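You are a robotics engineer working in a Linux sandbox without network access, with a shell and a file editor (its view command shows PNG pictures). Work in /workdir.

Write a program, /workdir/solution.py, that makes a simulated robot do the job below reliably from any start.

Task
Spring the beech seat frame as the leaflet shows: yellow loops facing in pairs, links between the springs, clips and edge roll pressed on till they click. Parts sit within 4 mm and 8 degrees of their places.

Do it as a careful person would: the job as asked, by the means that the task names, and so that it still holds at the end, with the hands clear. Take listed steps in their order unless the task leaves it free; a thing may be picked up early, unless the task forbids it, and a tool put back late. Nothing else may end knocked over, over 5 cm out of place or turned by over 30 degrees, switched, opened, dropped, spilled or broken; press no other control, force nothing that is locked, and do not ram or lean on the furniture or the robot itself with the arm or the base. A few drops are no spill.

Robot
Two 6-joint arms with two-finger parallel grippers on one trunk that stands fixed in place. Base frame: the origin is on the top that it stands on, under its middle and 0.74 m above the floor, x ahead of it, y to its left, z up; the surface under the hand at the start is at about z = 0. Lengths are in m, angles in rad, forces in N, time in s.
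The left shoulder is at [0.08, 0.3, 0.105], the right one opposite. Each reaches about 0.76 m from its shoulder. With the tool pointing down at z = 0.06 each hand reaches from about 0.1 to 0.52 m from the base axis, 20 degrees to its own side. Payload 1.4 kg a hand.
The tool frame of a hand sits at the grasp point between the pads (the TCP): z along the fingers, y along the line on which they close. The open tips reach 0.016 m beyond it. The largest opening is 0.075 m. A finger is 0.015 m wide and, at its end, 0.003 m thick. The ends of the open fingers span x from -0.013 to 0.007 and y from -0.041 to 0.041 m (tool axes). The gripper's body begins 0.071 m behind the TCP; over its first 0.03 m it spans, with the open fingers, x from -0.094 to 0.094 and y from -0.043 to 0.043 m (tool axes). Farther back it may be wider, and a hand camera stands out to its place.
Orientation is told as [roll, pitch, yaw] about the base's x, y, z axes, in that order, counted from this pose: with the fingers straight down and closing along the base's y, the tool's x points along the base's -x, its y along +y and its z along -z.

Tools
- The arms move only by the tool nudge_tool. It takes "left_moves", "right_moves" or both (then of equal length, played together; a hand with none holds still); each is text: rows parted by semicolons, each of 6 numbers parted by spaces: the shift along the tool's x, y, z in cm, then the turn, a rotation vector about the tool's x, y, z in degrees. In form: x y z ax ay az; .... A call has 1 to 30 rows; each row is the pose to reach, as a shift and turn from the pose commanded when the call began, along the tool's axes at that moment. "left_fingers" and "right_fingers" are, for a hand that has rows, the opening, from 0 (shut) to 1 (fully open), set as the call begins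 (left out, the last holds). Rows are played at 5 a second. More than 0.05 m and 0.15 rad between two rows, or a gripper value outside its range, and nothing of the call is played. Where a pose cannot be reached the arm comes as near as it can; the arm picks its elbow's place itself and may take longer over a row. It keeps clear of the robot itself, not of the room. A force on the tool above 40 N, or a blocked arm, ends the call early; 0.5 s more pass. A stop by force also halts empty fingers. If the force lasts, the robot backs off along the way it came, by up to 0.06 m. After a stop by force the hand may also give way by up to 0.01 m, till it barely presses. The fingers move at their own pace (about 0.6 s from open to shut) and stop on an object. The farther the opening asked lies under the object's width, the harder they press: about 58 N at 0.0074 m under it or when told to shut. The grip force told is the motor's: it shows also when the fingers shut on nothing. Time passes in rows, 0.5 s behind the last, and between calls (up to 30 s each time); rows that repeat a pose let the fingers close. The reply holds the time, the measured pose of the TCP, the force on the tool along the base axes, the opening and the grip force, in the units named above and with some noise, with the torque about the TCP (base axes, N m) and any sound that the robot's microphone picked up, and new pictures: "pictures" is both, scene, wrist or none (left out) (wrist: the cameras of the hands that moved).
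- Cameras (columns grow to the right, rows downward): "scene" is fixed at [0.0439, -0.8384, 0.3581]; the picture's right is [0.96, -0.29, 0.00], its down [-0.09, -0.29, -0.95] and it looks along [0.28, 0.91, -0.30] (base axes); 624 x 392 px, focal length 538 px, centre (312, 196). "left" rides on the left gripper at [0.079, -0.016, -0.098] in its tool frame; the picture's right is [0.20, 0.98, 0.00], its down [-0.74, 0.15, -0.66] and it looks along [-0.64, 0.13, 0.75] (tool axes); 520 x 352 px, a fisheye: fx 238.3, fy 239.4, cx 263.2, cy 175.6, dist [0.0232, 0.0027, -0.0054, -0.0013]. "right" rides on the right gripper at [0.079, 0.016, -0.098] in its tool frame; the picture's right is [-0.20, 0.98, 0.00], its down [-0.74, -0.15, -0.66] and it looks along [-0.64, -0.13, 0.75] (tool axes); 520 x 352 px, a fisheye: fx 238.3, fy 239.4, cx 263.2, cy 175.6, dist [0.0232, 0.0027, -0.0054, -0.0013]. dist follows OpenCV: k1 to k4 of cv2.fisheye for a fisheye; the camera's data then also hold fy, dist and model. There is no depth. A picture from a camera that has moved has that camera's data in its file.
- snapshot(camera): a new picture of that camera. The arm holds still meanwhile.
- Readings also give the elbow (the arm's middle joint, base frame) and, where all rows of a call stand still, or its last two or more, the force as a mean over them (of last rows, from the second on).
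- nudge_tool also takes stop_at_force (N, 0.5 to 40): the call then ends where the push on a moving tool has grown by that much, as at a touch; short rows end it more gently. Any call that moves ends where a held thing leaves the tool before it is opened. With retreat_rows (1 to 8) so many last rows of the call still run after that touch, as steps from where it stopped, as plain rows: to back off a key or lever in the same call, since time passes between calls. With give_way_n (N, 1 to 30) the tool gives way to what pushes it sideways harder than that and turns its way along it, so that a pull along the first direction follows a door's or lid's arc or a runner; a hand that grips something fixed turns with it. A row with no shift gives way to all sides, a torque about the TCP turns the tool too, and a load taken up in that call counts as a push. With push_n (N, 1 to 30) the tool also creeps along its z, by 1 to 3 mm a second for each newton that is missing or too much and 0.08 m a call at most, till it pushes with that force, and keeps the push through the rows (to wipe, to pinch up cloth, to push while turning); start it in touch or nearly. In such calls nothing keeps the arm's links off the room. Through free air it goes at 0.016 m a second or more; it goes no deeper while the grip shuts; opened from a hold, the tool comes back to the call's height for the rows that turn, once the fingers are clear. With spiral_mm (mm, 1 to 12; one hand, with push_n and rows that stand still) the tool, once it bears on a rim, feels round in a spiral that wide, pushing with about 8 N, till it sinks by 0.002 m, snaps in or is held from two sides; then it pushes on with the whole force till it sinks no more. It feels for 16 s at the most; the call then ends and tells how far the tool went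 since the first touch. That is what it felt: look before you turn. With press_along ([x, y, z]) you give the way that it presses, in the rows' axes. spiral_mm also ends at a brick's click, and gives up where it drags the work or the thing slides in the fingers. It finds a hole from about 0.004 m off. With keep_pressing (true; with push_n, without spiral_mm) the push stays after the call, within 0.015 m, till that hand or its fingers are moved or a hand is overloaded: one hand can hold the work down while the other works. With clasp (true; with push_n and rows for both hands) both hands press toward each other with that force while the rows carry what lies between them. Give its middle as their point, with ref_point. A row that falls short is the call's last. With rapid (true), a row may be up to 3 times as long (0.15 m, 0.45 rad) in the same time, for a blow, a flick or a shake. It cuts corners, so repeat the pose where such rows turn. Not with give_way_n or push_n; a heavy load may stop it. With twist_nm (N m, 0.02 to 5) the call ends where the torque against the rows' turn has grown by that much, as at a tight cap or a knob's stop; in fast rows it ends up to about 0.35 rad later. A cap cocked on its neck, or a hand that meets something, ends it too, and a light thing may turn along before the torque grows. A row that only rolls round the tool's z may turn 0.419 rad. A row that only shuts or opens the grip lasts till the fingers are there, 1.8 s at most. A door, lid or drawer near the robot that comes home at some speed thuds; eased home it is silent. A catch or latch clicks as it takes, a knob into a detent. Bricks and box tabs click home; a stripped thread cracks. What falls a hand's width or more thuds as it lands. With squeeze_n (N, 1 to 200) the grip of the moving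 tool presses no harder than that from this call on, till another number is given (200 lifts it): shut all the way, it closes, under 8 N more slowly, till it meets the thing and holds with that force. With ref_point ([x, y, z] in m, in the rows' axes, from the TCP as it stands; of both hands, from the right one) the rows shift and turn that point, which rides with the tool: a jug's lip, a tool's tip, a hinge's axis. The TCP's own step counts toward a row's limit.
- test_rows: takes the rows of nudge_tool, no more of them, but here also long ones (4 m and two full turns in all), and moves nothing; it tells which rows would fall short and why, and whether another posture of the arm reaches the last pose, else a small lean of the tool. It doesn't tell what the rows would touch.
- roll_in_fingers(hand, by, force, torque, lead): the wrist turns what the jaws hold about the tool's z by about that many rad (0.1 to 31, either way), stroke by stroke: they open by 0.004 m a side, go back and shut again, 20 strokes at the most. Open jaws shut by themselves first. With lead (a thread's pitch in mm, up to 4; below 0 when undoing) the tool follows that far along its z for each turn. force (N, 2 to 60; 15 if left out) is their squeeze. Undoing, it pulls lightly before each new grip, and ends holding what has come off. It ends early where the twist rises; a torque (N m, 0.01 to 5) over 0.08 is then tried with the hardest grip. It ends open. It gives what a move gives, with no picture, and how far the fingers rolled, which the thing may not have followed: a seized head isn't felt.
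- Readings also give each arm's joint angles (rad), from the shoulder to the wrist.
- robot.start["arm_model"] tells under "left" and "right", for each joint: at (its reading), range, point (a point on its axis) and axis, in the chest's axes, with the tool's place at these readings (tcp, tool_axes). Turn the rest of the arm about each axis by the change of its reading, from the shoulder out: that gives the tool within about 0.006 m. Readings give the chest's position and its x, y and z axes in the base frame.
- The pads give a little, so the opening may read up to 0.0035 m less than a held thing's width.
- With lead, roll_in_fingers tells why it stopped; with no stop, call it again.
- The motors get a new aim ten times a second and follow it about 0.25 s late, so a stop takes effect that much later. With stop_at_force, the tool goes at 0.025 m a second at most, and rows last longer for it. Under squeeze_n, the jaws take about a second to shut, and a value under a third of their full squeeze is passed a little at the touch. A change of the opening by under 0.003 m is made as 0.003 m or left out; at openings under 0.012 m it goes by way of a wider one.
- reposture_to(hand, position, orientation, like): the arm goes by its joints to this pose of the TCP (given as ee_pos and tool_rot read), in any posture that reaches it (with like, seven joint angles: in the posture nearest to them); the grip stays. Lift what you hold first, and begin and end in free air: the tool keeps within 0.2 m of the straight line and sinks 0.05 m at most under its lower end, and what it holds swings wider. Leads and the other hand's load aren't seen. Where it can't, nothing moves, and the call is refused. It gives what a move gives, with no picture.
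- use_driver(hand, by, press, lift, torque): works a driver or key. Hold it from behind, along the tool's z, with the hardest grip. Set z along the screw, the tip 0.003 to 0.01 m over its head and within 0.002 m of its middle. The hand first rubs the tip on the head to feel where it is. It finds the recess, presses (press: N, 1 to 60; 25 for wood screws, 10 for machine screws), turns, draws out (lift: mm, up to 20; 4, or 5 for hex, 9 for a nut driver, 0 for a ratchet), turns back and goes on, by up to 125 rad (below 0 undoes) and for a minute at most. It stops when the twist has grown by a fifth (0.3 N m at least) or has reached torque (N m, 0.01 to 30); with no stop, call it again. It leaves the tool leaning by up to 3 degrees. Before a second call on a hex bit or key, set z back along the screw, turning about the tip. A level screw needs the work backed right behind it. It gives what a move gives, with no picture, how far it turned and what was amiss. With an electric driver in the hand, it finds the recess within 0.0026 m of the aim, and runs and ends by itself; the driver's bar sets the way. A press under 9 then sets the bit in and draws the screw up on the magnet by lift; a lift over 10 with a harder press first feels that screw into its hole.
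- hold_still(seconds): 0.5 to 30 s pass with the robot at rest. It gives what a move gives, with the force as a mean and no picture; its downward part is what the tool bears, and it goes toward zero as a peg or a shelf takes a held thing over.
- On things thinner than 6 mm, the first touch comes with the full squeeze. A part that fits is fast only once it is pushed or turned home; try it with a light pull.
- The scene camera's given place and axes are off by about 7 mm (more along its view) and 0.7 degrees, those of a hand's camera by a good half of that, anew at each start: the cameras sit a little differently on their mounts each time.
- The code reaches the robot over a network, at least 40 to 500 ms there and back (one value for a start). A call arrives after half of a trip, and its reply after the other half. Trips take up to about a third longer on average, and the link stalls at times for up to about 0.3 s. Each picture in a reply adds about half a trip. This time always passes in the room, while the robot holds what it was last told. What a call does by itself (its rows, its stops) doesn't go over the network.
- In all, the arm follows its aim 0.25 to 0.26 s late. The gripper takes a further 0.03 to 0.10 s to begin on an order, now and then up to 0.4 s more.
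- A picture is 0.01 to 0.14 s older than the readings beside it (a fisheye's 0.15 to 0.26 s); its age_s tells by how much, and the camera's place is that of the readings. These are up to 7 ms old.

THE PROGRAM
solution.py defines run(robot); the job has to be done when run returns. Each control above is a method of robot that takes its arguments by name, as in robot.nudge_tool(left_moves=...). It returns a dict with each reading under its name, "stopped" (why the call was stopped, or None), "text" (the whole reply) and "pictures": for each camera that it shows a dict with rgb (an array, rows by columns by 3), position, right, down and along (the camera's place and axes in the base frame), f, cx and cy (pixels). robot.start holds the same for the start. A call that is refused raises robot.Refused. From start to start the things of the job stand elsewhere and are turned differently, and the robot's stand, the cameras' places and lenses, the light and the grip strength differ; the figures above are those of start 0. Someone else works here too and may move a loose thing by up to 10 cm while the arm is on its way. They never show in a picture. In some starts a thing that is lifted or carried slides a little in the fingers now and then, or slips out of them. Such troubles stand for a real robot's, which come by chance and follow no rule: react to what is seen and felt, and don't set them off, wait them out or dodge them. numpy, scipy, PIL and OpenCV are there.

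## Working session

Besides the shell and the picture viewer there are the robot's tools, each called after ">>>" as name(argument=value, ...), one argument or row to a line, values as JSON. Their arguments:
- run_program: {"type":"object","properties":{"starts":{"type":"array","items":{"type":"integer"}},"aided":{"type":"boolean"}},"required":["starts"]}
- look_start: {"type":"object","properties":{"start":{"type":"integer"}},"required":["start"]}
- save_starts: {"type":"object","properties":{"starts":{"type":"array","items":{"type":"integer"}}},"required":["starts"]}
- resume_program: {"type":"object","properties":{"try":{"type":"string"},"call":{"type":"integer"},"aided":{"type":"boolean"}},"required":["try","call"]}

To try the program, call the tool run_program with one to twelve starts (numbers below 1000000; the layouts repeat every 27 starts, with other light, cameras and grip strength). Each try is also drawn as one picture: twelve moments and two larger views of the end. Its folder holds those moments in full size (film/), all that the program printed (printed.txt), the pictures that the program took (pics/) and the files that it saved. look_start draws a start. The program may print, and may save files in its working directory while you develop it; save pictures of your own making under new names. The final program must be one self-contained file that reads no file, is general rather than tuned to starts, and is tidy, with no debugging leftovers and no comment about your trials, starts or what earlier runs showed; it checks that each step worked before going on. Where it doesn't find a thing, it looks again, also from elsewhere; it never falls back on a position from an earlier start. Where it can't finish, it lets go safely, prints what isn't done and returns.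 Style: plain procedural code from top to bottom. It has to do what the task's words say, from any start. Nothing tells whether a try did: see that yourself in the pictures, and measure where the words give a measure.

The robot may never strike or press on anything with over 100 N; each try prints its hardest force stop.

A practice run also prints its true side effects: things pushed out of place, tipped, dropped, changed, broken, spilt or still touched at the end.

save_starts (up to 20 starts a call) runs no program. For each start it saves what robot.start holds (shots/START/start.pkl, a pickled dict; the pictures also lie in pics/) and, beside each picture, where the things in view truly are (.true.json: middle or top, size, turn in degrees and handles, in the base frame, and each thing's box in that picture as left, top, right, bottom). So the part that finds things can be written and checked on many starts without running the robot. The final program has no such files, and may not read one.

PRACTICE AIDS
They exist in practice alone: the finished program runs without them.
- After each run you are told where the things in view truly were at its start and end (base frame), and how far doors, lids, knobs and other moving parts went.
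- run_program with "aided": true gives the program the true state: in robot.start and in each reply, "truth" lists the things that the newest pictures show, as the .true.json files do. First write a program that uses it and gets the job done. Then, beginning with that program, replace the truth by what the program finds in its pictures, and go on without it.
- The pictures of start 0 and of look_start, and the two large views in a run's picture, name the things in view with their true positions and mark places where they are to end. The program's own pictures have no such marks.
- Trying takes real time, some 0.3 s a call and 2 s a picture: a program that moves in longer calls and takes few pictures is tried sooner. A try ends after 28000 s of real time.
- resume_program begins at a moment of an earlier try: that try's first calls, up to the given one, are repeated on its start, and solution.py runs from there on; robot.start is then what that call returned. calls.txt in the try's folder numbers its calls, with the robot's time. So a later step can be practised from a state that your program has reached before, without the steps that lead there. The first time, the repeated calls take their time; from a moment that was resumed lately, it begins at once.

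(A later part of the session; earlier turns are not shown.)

```bash
cd /workdir && ls && ls src dev tmp runs && cat src/a_geom.py
```

```text
dev
pics
runs
shots
solution.py
src
start0
tmp
dev:
cam.py
ik.py
kin.py
lib0.py

runs:
002_start1
004_start0
005_start27
005_start54
005_start81
006_start81
007_start81
008_start2
008_start81
009_start0
009_start1
009_start2
009_start3
009_start4
009_start9
010_start81
011_start0
011_start11
011_start2
011_start3
011_start4
012_start0
012_start11
012_start2
012_start3
012_start4

src:
a_geom.py

tmp:
a.py
ba.py
ba2.py
collect.py
dry.py
frameviews.pkl
gridv.py
lay.py
m.png
mont.py
sh.py
sp.py
import cv2
import numpy as np
from scipy.spatial.transform import Rotation

# ---------------------------------------------------------------- poses

SIDES = ('left', 'right')
UP = np.array([0.0, 0.0, 1.0])


def shift(x=0.0, y=0.0, z=0.0):
    pose = np.eye(4)
    pose[:3, 3] = x, y, z
    return pose


def turn(axis, angle):
    """Rotation about axis 0, 1 or 2."""
    pose = np.eye(4)
    i, j = (axis + 1) % 3, (axis + 2) % 3
    pose[i, i] = pose[j, j] = np.cos(angle)
    pose[j, i] = np.sin(angle)
    pose[i, j] = -pose[j, i]
    return pose


def flat(x, y, yaw, z=0.0):
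    return shift(x, y, z) @ turn(2, yaw)


def inv(pose):
    out = np.eye(4)
    out[:3, :3] = pose[:3, :3].T
    out[:3, 3] = -pose[:3, :3].T @ pose[:3, 3]
    return out


def from_vector(v):
    """Pose from a shift and a rotation vector."""
    pose = shift(*v[:3])
    pose[:3, :3] = cv2.Rodrigues(np.array(v[3:], float))[0]
    return pose


def to_vector(pose):
    return np.r_[pose[:3, 3], Rotation.from_matrix(pose[:3, :3]).as_rotvec()]


def apply(pose, points):
    return points @ pose[:3, :3].T + pose[:3, 3]


def yaw_of(pose):
    return np.arctan2(pose[1, 0], pose[0, 0])


def wrap(angle, period=2 * np.pi):
    return (angle + period / 2) % period - period / 2


def length(v):
    return np.linalg.norm(v, axis=-1)


def unit(v):
    return v / np.maximum(length(v), 1e-12)[..., None]


# ---------------------------------------------------------------- arm kinematics

MIRROR = {'left': -1, 'right': 1}
BASE = {'left': np.array([0.06, 0.3, 0.105]), 'right': np.array([0.06, -0.3, 0.105])}
JOINT_LOW = np.array([-2.583, -1.536, 0.035, -1.536, 0.035, -2.059])
JOINT_HIGH = np.array([3.019, 2.059, 3.054, 1.536, 3.107, 2.059])
UPPER_ARM, FOREARM, ELBOW_BEND = 0.264, np.hypot(0.245, 0.06), np.arctan2(0.06, 0.245)
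WRIST_TO_TCP = np.array([0.044, 0.0, 0.166])
TOOL_DOWN = np.diag([-1.0, 1.0, -1.0, 1.0])


def chain(side, q):
    """Point and axis of each joint, and the pose of the TCP."""
    m = MIRROR[side]
    steps = ((BASE[side], 2, m, q[0]), ((0.02, 0, 0), 1, 1, q[1]), ((0, 0, UPPER_ARM), 1, 1, q[2]),
             ((-0.06, 0, 0.245), 1, 1, q[3]), ((0, 0, 0.074), 0, m, q[4] - np.pi / 2), ((0, 0, 0), 2, m, q[5]))
    pose, points, axes = np.eye(4), [], []
    for offset, axis, sign, angle in steps:
        pose = pose @ shift(*offset) @ turn(axis, sign * angle)
        points.append(pose[:3, 3])
        axes.append(sign * pose[:3, axis])
    return np.array(points), np.array(axes), pose @ shift(*WRIST_TO_TCP)


def forward(side, q):
    return chain(side, q)[2]


def jacobian(side, q):
    points, axes, tcp = chain(side, q)
    return np.c_[np.cross(axes, tcp[:3, 3] - points), axes].T


def inverse(side, tcp):
    """Joint angles for a TCP pose, or None where the arm is too short."""
    m = MIRROR[side]
    wrist = apply(tcp, -WRIST_TO_TCP) - BASE[side]
    heading = np.arctan2(wrist[1], wrist[0])
    rest = turn(2, -heading) @ tcp
    pitch = np.arctan2(rest[0, 2], rest[2, 2]) % (2 * np.pi)
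    out = np.hypot(wrist[0], wrist[1]) - 0.02 - 0.074 * np.sin(pitch)
    up = wrist[2] - 0.074 * np.cos(pitch)
    bend = (out ** 2 + up ** 2 - UPPER_ARM ** 2 - FOREARM ** 2) / (2 * UPPER_ARM * FOREARM)
    if abs(bend) > 1:
        return None
    bend = np.arccos(bend)
    shoulder = np.arctan2(out, up) - np.arctan2(FOREARM * np.sin(bend), UPPER_ARM + FOREARM * np.cos(bend))
    elbow = bend + ELBOW_BEND
    return np.array([m * heading, shoulder, elbow, pitch - shoulder - elbow,
                     np.pi / 2 + m * np.arcsin(np.clip(-rest[1, 2], -1, 1)), m * np.arctan2(rest[1, 0], rest[1, 1])])


def margin(q):
    """How far a posture is from the joint stops and from the stretched elbow (rad)."""
    if q is None:
        return -1.0
    return min(np.min(q - JOINT_LOW), np.min(JOINT_HIGH - q), q[2] - ELBOW_BEND - 0.2)
```

```bash
cd /workdir && cat tmp/collect.py && cat dev/cam.py && cat tmp/sh.py && cat tmp/lay.py && python3 tmp/lay.py 0 27
```

```text
import pickle, builtins
def log(*a): builtins.print(*a,file=open('log.txt','a'))
S={}
def rpy(T): return Rotation.from_matrix((T@TOOL_DOWN)[:3,:3]).as_euler('xyz')
def sync(robot,h,q):
    T=forward(h,q); S['last']=robot.reposture_to(hand=h,position=list(T[:3,3]),orientation=list(rpy(T))); S[h]=np.array(q)
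def jmove(robot,h,q,hold=2,**kw):
    assert margin(q)>0,q
    q0=S[h]; P=[forward(h,q0+(q-q0)*t) for t in np.linspace(0,1,11)]
    d=[to_vector(inv(a)@b) for a,b in zip(P,P[1:])]
    n=max(1,int(np.ceil(10*max(max(length(v[:3])/0.045,length(v[3:])/0.135) for v in d))))
    qs=[q0+(q-q0)*k/n for k in range(1,n+1)]+[q]*hold
    while qs:
        part,qs=qs[:30],qs[30:]; T0=inv(forward(h,S[h]))
        txt='; '.join(' '.join('%.4f'%x for x in to_vector(T0@forward(h,a))*np.r_[[100]*3,[180/np.pi]*3]) for a in part)
        r=S['last']=robot.nudge_tool(**{h+'_moves':txt},**kw); S[h]=part[-1]
        if r['stopped'] or 'out of reach' in r['text']: log('PROBLEM',r['text']); sync(robot,h,q); break
def snap(robot,h,name):
    r=robot.snapshot(camera=h); S['log'].append((name,h,r,dict(S['last'],qcmd=S[h])))
def tool(p,yaw,lean=0,dir=0):
    return shift(*p)@turn(2,dir)@turn(1,-lean)@turn(2,yaw-dir)@TOOL_DOWN
def look(robot,h,t,yaw,z,name):
    rad=np.arctan2(*(t-BASE[h])[1::-1])
    for l in np.radians(np.arange(0,33,3)):
        q=inverse(h,tool(t+[0,0,z],yaw,l,rad))
        if margin(q)>0.06: break
    else: return False
    hi=None
    for dz in (0.05,0.03,0.0):
        hi=inverse(h,shift(0,0,dz)@forward(h,q))
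        if margin(hi)>0.01: break
    jmove(robot,h,hi,hold=0); jmove(robot,h,q); snap(robot,h,name); jmove(robot,h,hi,hold=0); return True
def run(robot):
    S['log']=[('start','both',robot.start,robot.start)]; T=robot.start['truth']; rng=np.random.default_rng(0)
    F=T[0]; Fp=flat(*F['centre'][:2],np.radians(F['yaw']))@shift(0,0.01,0)
    for h in SIDES:
        sg=-MIRROR[h]
        sync(robot,h,inverse(h,tool((0.3,sg*0.36,0.15),0)))
        for i,o in enumerate((0.7,0.4,0.2,0.0,1.0)):
            jmove(robot,h,S[h],hold=3,**{h+'_fingers':o}); snap(robot,h,h[0]+'_fing%d'%i)
        for i,(az,roll) in enumerate([(55,-90),(0,-90),(-45,-90),(-40,0),(30,0)]):
            az*=sg; roll*=sg
            R=turn(2,np.radians(az))@turn(1,-np.radians(22))@turn(2,np.radians(roll))@turn(1,np.radians(22 if roll else 0))@TOOL_DOWN
            W=np.array([0.06,sg*0.3,0])+apply(turn(2,np.radians(az)),np.array([0.25 if roll else 0.17,0,0.43 if roll else 0.37]))
            q=inverse(h,shift(*W)@R@shift(*WRIST_TO_TCP))
            jmove(robot,h,q); snap(robot,h,h[0]+'_survey%d'%i)
        jmove(robot,h,inverse(h,tool((0.3,sg*0.25,0.16),0)))
        k=0
        for (u,v) in [(0.06,0.11),(-0.06,0.11),(-0.06,-0.11),(0.06,-0.11)]:
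            t=apply(Fp,np.array([u,v,0.032])); rad=np.arctan2(*(t-BASE[h])[1::-1])
            if not 0.17<length((t-BASE[h])[:2])<0.58: continue
            for yaw in sorted(wrap(yaw_of(Fp)+np.arange(4)*np.pi/2-rad)):
                if abs(yaw)<1.9 and look(robot,h,t,yaw+rad,0.05,h[0]+'_frame%d'%k): k+=1
        t=apply(Fp,np.array([0,0,0.1]))*[1,1,1]*0.6+0.4*np.array([0.3,sg*0.3,0.1]); rad=np.arctan2(*(t-BASE[h])[1::-1])
        q=inverse(h,tool(t,rad,0.15,rad)); jmove(robot,h,q)
        for i,s in enumerate([[1,1,1,1,1,1],[-1,-1,-1,-1,-1,-1],[1,-1,1,-1,1,-1],[-1,1,-1,1,-1,1]]):
            jmove(robot,h,q+np.array(s)*0.04,hold=0); jmove(robot,h,q); snap(robot,h,h[0]+'_lash%d'%i)
        jmove(robot,h,inverse(h,tool((0.3,sg*0.3,0.16),0)))
        for n in (['zigzag spring'] if h=='left' else ['spring link','spring clip']):
            L=[t for t in T if t['name']==n]
            for k,t in enumerate([L[0],L[-1]]):
                c=np.array(t['centre']); rad=np.arctan2(*(c-BASE[h])[1::-1])
                yaw=np.radians(t['yaw']+(90 if 'clip' in n else 0)); yaw=rad+wrap(yaw-rad,np.pi)
                look(robot,h,c,yaw,0.06,h[0]+'_'+n.split()[1]+'%d'%k)
        jmove(robot,h,inverse(h,tool((0.25,sg*0.45,0.16),sg*0.6)))
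    pickle.dump(S['log'],open('log.pkl','wb'))
import numpy as np, cv2, json, pickle
def camR(p): 
    M=np.array([p['right'],p['down'],p['along']],float).T
    u,_,vt=np.linalg.svd(M); return u@vt
def proj_c(p,X):
    X=np.asarray(X,float)
    if 'dist' not in p: return np.stack([p['f']*X[...,0]/X[...,2]+p['cx'],p['f']*X[...,1]/X[...,2]+p['cy']],-1)
    r=np.hypot(X[...,0],X[...,1]); th=np.arctan2(r,X[...,2]); k=p['dist']; t2=th*th
    td=th*(1+t2*(k[0]+t2*(k[1]+t2*(k[2]+t2*k[3])))); s=td/np.maximum(r,1e-9)
    return np.stack([p['f']*X[...,0]*s+p['cx'],p['fy']*X[...,1]*s+p['cy']],-1)
def proj(p,X): return proj_c(p,(np.asarray(X)-np.array(p['position']))@camR(p))
def ray_c(p,uv):
    uv=np.asarray(uv,float); x=(uv[...,0]-p['cx'])/p['f']; y=(uv[...,1]-p['cy'])/p.get('fy',p['f'])
    if 'dist' not in p:
        d=np.stack([x,y,np.ones_like(x)],-1); return d/np.linalg.norm(d,axis=-1,keepdims=True)
    td=np.hypot(x,y); th=td.copy(); k=p['dist']
    for _ in range(8):
        t2=th*th; th=td/(1+t2*(k[0]+t2*(k[1]+t2*(k[2]+t2*k[3]))))
    s=np.sin(th)/np.maximum(td,1e-9); return np.stack([x*s,y*s,np.cos(th)],-1)
def ray(p,uv): return ray_c(p,uv)@camR(p).T
def tri(obs):
    A=np.zeros((3,3)); b=np.zeros(3)
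    for p,uv in obs:
        d=ray(p,uv); M=np.eye(3)-np.outer(d,d); A+=M; b+=M@np.array(p['position'])
    return np.linalg.solve(A,b)
def ortho(p,o,ex,ey,w,h,res,interp=cv2.INTER_CUBIC):
    u,v=np.meshgrid(np.arange(int(w/res))*res,np.arange(int(h/res))*res)
    X=np.array(o)+u[...,None]*np.array(ex)+v[...,None]*np.array(ey)
    uv=proj(p,X).astype(np.float32)
    return cv2.remap(np.ascontiguousarray(p['rgb']),uv[...,0],uv[...,1],interp)
def loadpic(f):
    p=json.load(open(f[:-4]+'.json')); p['rgb']=cv2.imread(f)[...,::-1].copy(); return p
import sys; sys.path.insert(0,'dev'); sys.path.insert(0,'tmp')
from cam import *; from mont import mont
def load(run):
    return {n:r['pictures'][c] for n,c,r,l in pickle.load(open(f'runs/{run}/log.pkl','rb')) if c!='both'}
if __name__=='__main__':
    P=load(sys.argv[1]); ims=[]
    for n in sys.argv[4:]:
        im=P[n]['rgb'][:260,:,::-1].copy(); cv2.putText(im,n,(5,250),0,0.5,(0,255,255),1); ims.append(im)
    mont(ims,'tmp/m.png',int(sys.argv[2]),float(sys.argv[3]))
import json,pickle,sys,numpy as np
for s in range(int(sys.argv[1]),int(sys.argv[2])):
    seen={}
    for c in ['scene','left','right']:
        d=json.load(open(f'shots/{s}/pics/000_{c}.true.json'))
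        for e in d['things']:
            seen[(e['name'],tuple(e['centre']))]=e
    st=pickle.load(open(f'shots/{s}/start.pkl','rb'))
    print('==',s,'cam',st['pictures']['scene']['position'],st['pictures']['scene']['f'], st['pictures']['left']['f'],st['left_ee_pos'],st['right_ee_pos'], st['arm_model']['left']['point'][1])
    by={}
    for (n,c),e in seen.items(): by.setdefault(n,[]).append(e)
    for n,l in by.items():
        print('  ',n,l[0]['size'],' '.join(f"({e['centre'][0]:.3f},{e['centre'][1]:.3f},{e['centre'][2]:.3f}|{e['yaw']:.0f})" for e in (l if n!='spring clip' else [l[0],l[-1]])),len(l))
== 0 cam [ 0.0439 -0.8384  0.3581] 538.5 238.3 [0.3987, 0.2952, 0.1258] [0.3969, -0.2941, 0.125] [0.08, 0.2998, 0.0]
   beech seat frame [0.32, 0.3, 0.044] (0.320,0.131,0.022|102) 1
   zigzag spring [0.046, 0.227, 0.022] (0.255,0.474,0.010|-8) (0.339,0.472,0.010|0) (0.431,0.491,0.010|-179) (0.503,0.458,0.010|-2) 4
   spring link [0.064, 0.018, 0.019] (0.356,-0.218,0.010|-91) (0.413,-0.170,0.010|-102) (0.471,-0.177,0.010|-76) (0.548,-0.210,0.010|174) 4
   spring clip [0.016, 0.032, 0.026] (0.242,-0.203,0.019|-91) (0.296,-0.296,0.019|-91) 7
== 1 cam [-0.4318  1.2529  0.6864] 538.5 238.3 [0.3985, 0.2948, 0.1154] [0.3982, -0.295, 0.121] [0.08, 0.2998, 0.0]
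   beech seat frame [0.32, 0.3, 0.044] (0.319,0.194,0.022|0) 1
   zigzag spring [0.046, 0.227, 0.022] (0.142,0.558,0.010|-28) (0.318,0.569,0.010|-30) (0.435,0.607,0.010|0) (0.557,0.591,0.010|-5) 4
   spring link [0.064, 0.018, 0.019] (0.427,-0.071,0.010|103) (0.443,-0.211,0.010|-123) (0.566,-0.114,0.010|27) (0.489,-0.097,0.010|-86) 4
   spring clip [0.016, 0.032, 0.026] (0.209,-0.061,0.019|-79) (0.282,-0.140,0.019|-79) 7
== 2 cam [-0.3761 -0.6728  0.4255] 538.5 238.3 [0.3987, 0.2945, 0.1218] [0.3956, -0.2946, 0.1251] [0.08, 0.2998, 0.0]
   beech seat frame [0.32, 0.3, 0.044] (0.357,0.053,0.022|-91) 1
   zigzag spring [0.046, 0.227, 0.022] (0.216,0.365,0.010|-7) (0.303,0.374,0.010|2) (0.393,0.375,0.010|-9) (0.484,0.408,0.010|2) 4
   spring link [0.064, 0.018, 0.019] (0.399,-0.253,0.010|-60) (0.345,-0.400,0.010|41) (0.478,-0.305,0.010|117) (0.542,-0.280,0.010|-53) 4
   spring clip [0.016, 0.032, 0.026] (0.190,-0.272,0.019|-89) (0.248,-0.363,0.019|-89) 7
== 3 cam [-0.0444 -1.258   0.465 ] 538.5 238.3 [0.3984, 0.2946, 0.115] [0.3988, -0.2944, 0.1198] [0.08, 0.2998, 0.0]
   beech seat frame [0.32, 0.3, 0.044] (0.345,0.027,0.022|-91) 1
   zigzag spring [0.046, 0.227, 0.022] (0.153,0.339,0.010|0) (0.299,0.374,0.010|12) (0.397,0.348,0.010|-5) (0.498,0.416,0.010|8) 4
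   spring link [0.064, 0.018, 0.019] (0.367,-0.301,0.010|156) (0.555,-0.373,0.010|-88) (0.596,-0.237,0.010|-85) (0.493,-0.283,0.010|-68) 4
   spring clip [0.016, 0.032, 0.026] (0.208,-0.269,0.019|-111) (0.228,-0.375,0.019|-111) 7
== 4 cam [-0.4287  1.2743  0.4001] 538.5 238.3 [0.3985, 0.2948, 0.1156] [0.3997, -0.2945, 0.1208] [0.08, 0.2998, 0.0]
   beech seat frame [0.32, 0.3, 0.044] (0.393,0.124,0.022|-3) 1
   zigzag spring [0.046, 0.227, 0.022] (0.252,0.439,0.010|-7) (0.339,0.417,0.010|-4) (0.421,0.419,0.010|-2) (0.588,0.502,0.010|13) 4
   spring link [0.064, 0.018, 0.019] (0.416,-0.241,0.010|-54) (0.399,-0.354,0.010|-122) (0.618,-0.207,0.010|148) (0.547,-0.286,0.010|-77) 4
   spring clip [0.016, 0.032, 0.026] (0.195,-0.245,0.019|-71) (0.278,-0.313,0.019|-71) 7
== 5 cam [-0.7063  1.4545  0.6356] 538.5 238.3 [0.3979, 0.2944, 0.1161] [0.3995, -0.2941, 0.1213] [0.08, 0.2998, 0.0]
   beech seat frame [0.32, 0.3, 0.044] (0.396,0.119,0.022|-95) 1
   zigzag spring [0.046, 0.227, 0.022] (0.163,0.387,0.010|178) (0.325,0.493,0.010|-17) (0.419,0.465,0.010|0) (0.519,0.465,0.010|10) 4
   spring link [0.064, 0.018, 0.019] (0.450,-0.188,0.010|-77) (0.437,-0.274,0.010|-94) (0.507,-0.198,0.010|-78) (0.578,-0.213,0.010|3) 4
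   spring clip [0.016, 0.032, 0.026] (0.307,-0.161,0.019|-128) (0.294,-0.268,0.019|-128) 7
== 6 cam [-0.3763  1.2977  0.6441] 538.5 238.3 [0.3984, 0.2948, 0.1159] [0.3989, -0.2947, 0.1205] [0.08, 0.2998, 0.0]
   beech seat frame [0.32, 0.3, 0.044] (0.286,0.267,0.022|-88) 1
   zigzag spring [0.046, 0.227, 0.022] (0.167,0.593,0.010|12) (0.268,0.588,0.010|7) (0.360,0.574,0.010|3) (0.444,0.567,0.010|-1) 4
   spring link [0.064, 0.018, 0.019] (0.346,-0.059,0.010|-113) (0.336,-0.204,0.010|-102) (0.563,-0.067,0.010|40) (0.440,-0.122,0.010|-133) 4
   spring clip [0.016, 0.032, 0.026] (0.190,-0.049,0.019|-113) (0.205,-0.156,0.019|-113) 7
== 7 cam [0.1654 1.2607 0.3331] 538.5 238.3 [0.3978, 0.2945, 0.1158] [0.3979, -0.295, 0.1214] [0.08, 0.2998, 0.0]
   beech seat frame [0.32, 0.3, 0.044] (0.367,0.252,0.022|-93) 1
   zigzag spring [0.046, 0.227, 0.022] (0.209,0.589,0.010|5) (0.319,0.564,0.010|-20) (0.432,0.594,0.010|2) (0.600,0.654,0.010|14) 4
   spring link [0.064, 0.018, 0.019] (0.359,-0.099,0.010|-75) (0.531,-0.188,0.010|-94) (0.563,-0.050,0.010|132) (0.427,-0.223,0.010|-48) 4
   spring clip [0.016, 0.032, 0.026] (0.180,-0.079,0.019|-64) (0.271,-0.138,0.019|-64) 7
== 8 cam [-0.653  -0.9403  0.4649] 538.5 238.3 [0.3965, 0.2948, 0.1153] [0.3979, -0.2949, 0.1207] [0.08, 0.2998, 0.0]
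   beech seat frame [0.32, 0.3, 0.044] (0.308,0.037,0.022|-84) 1
   zigzag spring [0.046, 0.227, 0.022] (0.238,0.393,0.010|15) (0.344,0.386,0.010|3) (0.419,0.365,0.010|0) (0.523,0.351,0.010|-7) 4
   spring link [0.064, 0.018, 0.019] (0.446,-0.305,0.010|-97) (0.375,-0.411,0.010|108) (0.397,-0.289,0.010|-112) (0.519,-0.388,0.010|-77) 4
   spring clip [0.016, 0.032, 0.026] (0.213,-0.276,0.019|-116) (0.223,-0.383,0.019|-116) 7
== 9 cam [-0.4065 -1.1789  0.7053] 538.5 238.3 [0.3999, 0.2942, 0.1052] [0.1602, -0.5419, 0.1264] [0.08, 0.2998, 0.0]
   beech seat frame [0.32, 0.3, 0.044] (0.390,-0.184,0.022|95) 1
   zigzag spring [0.046, 0.227, 0.022] (0.141,0.053,0.010|24) (0.269,0.174,0.010|0) (0.337,0.129,0.010|0) (0.449,0.168,0.010|16) 4
   spring link [0.064, 0.018, 0.019] (0.402,-0.487,0.010|-118) (0.400,-0.632,0.010|-80) (0.479,-0.486,0.010|-85) (0.553,-0.509,0.010|-60) 4
   spring clip [0.016, 0.032, 0.026] (0.258,-0.515,0.019|-117) (0.266,-0.622,0.019|-117) 7
== 10 cam [-0.9401 -1.4374  1.0028] 538.5 238.3 [0.398, 0.294, 0.1181] [0.3954, -0.2947, 0.1238] [0.08, 0.2998, 0.0]
   beech seat frame [0.32, 0.3, 0.044] (0.384,0.225,0.022|-85) 1
   zigzag spring [0.046, 0.227, 0.022] (0.146,0.545,0.010|29) (0.301,0.598,0.010|-2) (0.395,0.576,0.010|11) (0.545,0.567,0.010|163) 4
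   spring link [0.064, 0.018, 0.019] (0.416,-0.053,0.010|-107) (0.444,-0.195,0.010|-68) (0.526,-0.047,0.010|-112) (0.606,-0.175,0.010|-65) 4
   spring clip [0.016, 0.032, 0.026] (0.258,-0.094,0.019|-80) (0.329,-0.176,0.019|-80) 7
== 11 cam [-0.1829  1.2921  0.4402] 538.5 238.3 [0.3979, 0.2947, 0.123] [0.3944, -0.2952, 0.1281] [0.08, 0.2998, 0.0]
   beech seat frame [0.32, 0.3, 0.044] (0.320,0.029,0.022|82) 1
   zigzag spring [0.046, 0.227, 0.022] (0.259,0.396,0.010|-6) (0.332,0.361,0.010|0) (0.405,0.337,0.010|4) (0.500,0.362,0.010|4) 4
   spring link [0.064, 0.018, 0.019] (0.352,-0.304,0.010|-113) (0.559,-0.319,0.010|-77) (0.550,-0.175,0.010|-99) (0.468,-0.337,0.010|-124) 4
   spring clip [0.016, 0.032, 0.026] (0.205,-0.294,0.019|-95) (0.254,-0.390,0.019|-95) 7
== 12 cam [-0.3932 -1.3585  0.5368] 538.5 238.3 [0.4006, 0.2942, 0.114] [0.3991, -0.2951, 0.1206] [0.08, 0.2998, 0.0]
   beech seat frame [0.32, 0.3, 0.044] (0.317,0.186,0.022|-80) 1
   zigzag spring [0.046, 0.227, 0.022] (0.217,0.534,0.010|11) (0.319,0.554,0.010|9) (0.419,0.509,0.010|-1) (0.574,0.513,0.010|37) 4
   spring link [0.064, 0.018, 0.019] (0.533,-0.107,0.010|-81) (0.387,-0.237,0.010|-117) (0.397,-0.146,0.010|-63) (0.514,-0.229,0.010|-118) 4
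   spring clip [0.016, 0.032, 0.026] (0.248,-0.104,0.019|-118) (0.254,-0.212,0.019|-118) 7
== 13 cam [-0.5694  1.07    0.5254] 538.5 238.3 [0.3969, 0.2946, 0.1243] [0.3968, -0.2959, 0.126] [0.08, 0.2998, 0.0]
   beech seat frame [0.32, 0.3, 0.044] (0.390,0.144,0.022|-87) 1
   zigzag spring [0.046, 0.227, 0.022] (0.243,0.443,0.010|-11) (0.347,0.491,0.010|5) (0.425,0.509,0.010|1) (0.510,0.475,0.010|-5) 4
   spring link [0.064, 0.018, 0.019] (0.413,-0.193,0.010|-86) (0.551,-0.275,0.010|-107) (0.591,-0.144,0.010|-117) (0.459,-0.329,0.010|88) 4
   spring clip [0.016, 0.032, 0.026] (0.300,-0.201,0.019|-97) (0.345,-0.299,0.019|-97) 7
== 14 cam [-0.3606 -1.0739  0.4259] 538.5 238.3 [0.3951, 0.2947, 0.1158] [0.3999, -0.2948, 0.1206] [0.08, 0.2998, 0.0]
   beech seat frame [0.32, 0.3, 0.044] (0.395,0.076,0.022|-97) 1
   zigzag spring [0.046, 0.227, 0.022] (0.165,0.319,0.010|-4) (0.274,0.443,0.010|-14) (0.408,0.411,0.010|5) (0.508,0.434,0.010|-1) 4
   spring link [0.064, 0.018, 0.019] (0.410,-0.240,0.010|18) (0.529,-0.362,0.010|-94) (0.529,-0.234,0.010|-72) (0.629,-0.317,0.010|-103) 4
   spring clip [0.016, 0.032, 0.026] (0.267,-0.256,0.019|-88) (0.326,-0.346,0.019|-88) 7
== 15 cam [-0.5076 -0.9521  0.3949] 538.5 238.3 [0.3984, 0.2949, 0.1153] [0.3981, -0.295, 0.1204] [0.08, 0.2998, 0.0]
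   beech seat frame [0.32, 0.3, 0.044] (0.304,0.156,0.022|5) 1
   zigzag spring [0.046, 0.227, 0.022] (0.163,0.454,0.010|6) (0.288,0.489,0.010|-6) (0.394,0.460,0.010|-6) (0.515,0.470,0.010|-27) 4
   spring link [0.064, 0.018, 0.019] (0.428,-0.199,0.010|-34) (0.414,-0.287,0.010|-129) (0.506,-0.079,0.010|-91) (0.498,-0.188,0.010|-75) 4
   spring clip [0.016, 0.032, 0.026] (0.275,-0.186,0.019|-110) (0.297,-0.291,0.019|-110) 7
== 16 cam [-0.8498 -1.14    0.5014] 538.5 238.3 [0.3974, 0.2946, 0.1087] [0.4004, -0.2954, 0.1204] [0.08, 0.2998, 0.0]
   beech seat frame [0.32, 0.3, 0.044] (0.423,0.120,0.022|-93) 1
   zigzag spring [0.046, 0.227, 0.022] (0.207,0.461,0.010|-28) (0.355,0.500,0.010|0) (0.433,0.479,0.010|-1) (0.526,0.447,0.010|1) 4
   spring link [0.064, 0.018, 0.019] (0.527,-0.196,0.010|-89) (0.543,-0.284,0.010|-109) (0.431,-0.237,0.010|-82) (0.598,-0.202,0.010|-109) 4
   spring clip [0.016, 0.032, 0.026] (0.273,-0.220,0.019|-80) (0.344,-0.301,0.019|-80) 7
== 17 cam [ 0.178  -0.7644  0.4069] 518.5 238.3 [0.3953, 0.2948, 0.1209] [0.3983, -0.2956, 0.1209] [0.08, 0.2998, 0.0]
   beech seat frame [0.32, 0.3, 0.044] (0.335,0.223,0.022|-170) 1
   zigzag spring [0.046, 0.227, 0.022] (0.246,0.531,0.010|-15) (0.355,0.576,0.010|1) (0.419,0.565,0.010|0) (0.493,0.561,0.010|-1) 4
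   spring link [0.064, 0.018, 0.019] (0.392,-0.070,0.010|107) (0.409,-0.203,0.010|-99) (0.549,-0.106,0.010|-65) (0.481,-0.198,0.010|-90) 4
   spring clip [0.016, 0.032, 0.026] (0.127,-0.068,0.019|-65) (0.217,-0.127,0.019|-65) 7
== 18 cam [-0.0699 -0.775   0.3557] 538.5 238.3 [0.3968, 0.295, 0.1156] [0.3985, -0.2944, 0.1212] [0.08, 0.2998, 0.0]
   beech seat frame [0.32, 0.3, 0.044] (0.336,0.138,0.022|-91) 1
   zigzag spring [0.046, 0.227, 0.022] (0.269,0.482,0.010|-4) (0.349,0.482,0.010|0) (0.433,0.451,0.010|0) (0.507,0.444,0.010|-5) 4
   spring link [0.064, 0.018, 0.019] (0.409,-0.170,0.010|-76) (0.567,-0.238,0.010|-82) (0.535,-0.105,0.010|72) (0.437,-0.337,0.010|-80) 4
   spring clip [0.016, 0.032, 0.026] (0.193,-0.172,0.019|-66) (0.282,-0.233,0.019|-66) 7
== 19 cam [-0.3222 -1.3771  0.5572] 538.5 238.3 [0.3984, 0.2949, 0.1162] [0.3985, -0.2949, 0.121] [0.08, 0.2998, 0.0]
   beech seat frame [0.32, 0.3, 0.044] (0.397,0.236,0.022|-92) 1
   zigzag spring [0.046, 0.227, 0.022] (0.188,0.496,0.010|3) (0.329,0.547,0.010|-175) (0.403,0.575,0.010|-1) (0.516,0.563,0.010|-1) 4
   spring link [0.064, 0.018, 0.019] (0.377,-0.111,0.010|-95) (0.446,-0.175,0.010|-92) (0.553,-0.106,0.010|-79) (0.421,-0.257,0.010|150) 4
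   spring clip [0.016, 0.032, 0.026] (0.222,-0.147,0.019|-83) (0.289,-0.231,0.019|-83) 7
== 20 cam [-0.5211  1.199   0.6383] 538.5 238.3 [0.3986, 0.2961, 0.1072] [0.3982, -0.2949, 0.1207] [0.08, 0.2998, 0.0]
   beech seat frame [0.32, 0.3, 0.044] (0.331,0.212,0.022|-173) 1
   zigzag spring [0.046, 0.227, 0.022] (0.101,0.529,0.010|7) (0.248,0.561,0.010|27) (0.374,0.600,0.010|1) (0.460,0.585,0.010|8) 4
   spring link [0.064, 0.018, 0.019] (0.353,-0.092,0.010|-98) (0.515,-0.133,0.010|72) (0.424,-0.071,0.010|133) (0.440,-0.232,0.010|-112) 4
   spring clip [0.016, 0.032, 0.026] (0.160,-0.071,0.019|-72) (0.241,-0.142,0.019|-72) 7
== 21 cam [-0.838  -1.1928  0.6949] 538.5 238.3 [0.3915, 0.2941, 0.1163] [0.401, -0.2942, 0.1201] [0.08, 0.2998, 0.0]
   beech seat frame [0.32, 0.3, 0.044] (0.339,0.043,0.022|-77) 1
   zigzag spring [0.046, 0.227, 0.022] (0.156,0.362,0.010|-178) (0.273,0.368,0.010|7) (0.390,0.377,0.010|-1) (0.515,0.407,0.010|-171) 4
   spring link [0.064, 0.018, 0.019] (0.542,-0.260,0.010|-72) (0.364,-0.274,0.010|52) (0.467,-0.257,0.010|-74) (0.486,-0.372,0.010|-124) 4
   spring clip [0.016, 0.032, 0.026] (0.188,-0.300,0.019|-79) (0.260,-0.380,0.019|-79) 7
== 22 cam [-0.1251 -1.1035  0.4427] 538.5 238.3 [0.3979, 0.2944, 0.1158] [0.3989, -0.2952, 0.1206] [0.08, 0.2998, 0.0]
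   beech seat frame [0.32, 0.3, 0.044] (0.359,0.123,0.022|-96) 1
   zigzag spring [0.046, 0.227, 0.022] (0.178,0.459,0.010|12) (0.331,0.478,0.010|-14) (0.428,0.507,0.010|-3) (0.505,0.491,0.010|4) 4
   spring link [0.064, 0.018, 0.019] (0.407,-0.148,0.010|-25) (0.392,-0.285,0.010|-91) (0.556,-0.185,0.010|-60) (0.483,-0.295,0.010|-110) 4
   spring clip [0.016, 0.032, 0.026] (0.213,-0.160,0.019|-79) (0.286,-0.239,0.019|-79) 7
== 23 cam [-1.0116  1.3025  0.5715] 538.5 238.3 [0.3989, 0.2943, 0.1155] [0.3993, -0.295, 0.121] [0.08, 0.2998, 0.0]
   beech seat frame [0.32, 0.3, 0.044] (0.308,0.186,0.022|-80) 1
   zigzag spring [0.046, 0.227, 0.022] (0.253,0.502,0.010|7) (0.348,0.507,0.010|-1) (0.426,0.536,0.010|-1) (0.498,0.550,0.010|0) 4
   spring link [0.064, 0.018, 0.019] (0.351,-0.108,0.010|-72) (0.392,-0.240,0.010|-55) (0.594,-0.121,0.010|-116) (0.512,-0.169,0.010|-75) 4
   spring clip [0.016, 0.032, 0.026] (0.153,-0.125,0.019|-60) (0.271,-0.216,0.019|-60) 6
   edge roll [0.31, 0.026, 0.025] (0.388,-0.035,0.013|0) 1
== 24 cam [0.2015 1.2084 0.3531] 538.5 238.3 [0.3973, 0.295, 0.1158] [0.3994, -0.2946, 0.121] [0.08, 0.2998, 0.0]
   beech seat frame [0.32, 0.3, 0.044] (0.348,0.240,0.022|-90) 1
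   zigzag spring [0.046, 0.227, 0.022] (0.178,0.573,0.010|0) (0.265,0.590,0.010|-5) (0.396,0.553,0.010|-20) (0.508,0.605,0.010|-1) 4
   spring link [0.064, 0.018, 0.019] (0.373,-0.067,0.010|-102) (0.423,-0.194,0.010|-61) (0.522,-0.032,0.010|-94) (0.542,-0.200,0.010|-109) 4
   spring clip [0.016, 0.032, 0.026] (0.194,-0.104,0.019|-79) (0.267,-0.183,0.019|-79) 7
== 25 cam [-0.8074 -1.126   0.7318] 538.5 238.3 [0.3973, 0.2948, 0.1282] [0.3947, -0.2947, 0.1279] [0.08, 0.2998, 0.0]
   beech seat frame [0.32, 0.3, 0.044] (0.416,0.112,0.022|-85) 1
   zigzag spring [0.046, 0.227, 0.022] (0.262,0.439,0.010|5) (0.353,0.420,0.010|1) (0.431,0.439,0.010|-2) (0.549,0.439,0.010|4) 4
   spring link [0.064, 0.018, 0.019] (0.433,-0.222,0.010|-80) (0.413,-0.342,0.010|-113) (0.591,-0.218,0.010|-93) (0.526,-0.254,0.010|75) 4
   spring clip [0.016, 0.032, 0.026] (0.262,-0.241,0.019|-83) (0.329,-0.326,0.019|-83) 7
== 26 cam [-0.1375  0.9292  0.4048] 538.5 238.3 [0.3962, 0.2953, 0.1227] [0.3993, -0.2953, 0.1207] [0.08, 0.2998, 0.0]
   beech seat frame [0.32, 0.3, 0.044] (0.309,0.076,0.022|-84) 1
   zigzag spring [0.046, 0.227, 0.022] (0.199,0.403,0.010|-5) (0.284,0.400,0.010|4) (0.356,0.434,0.010|2) (0.439,0.406,0.010|7) 4
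   spring link [0.064, 0.018, 0.019] (0.343,-0.262,0.010|-84) (0.367,-0.363,0.010|-59) (0.437,-0.249,0.010|-78) (0.497,-0.303,0.010|-85) 4
   spring clip [0.016, 0.032, 0.026] (0.165,-0.273,0.019|-69) (0.251,-0.338,0.019|-69) 7
```

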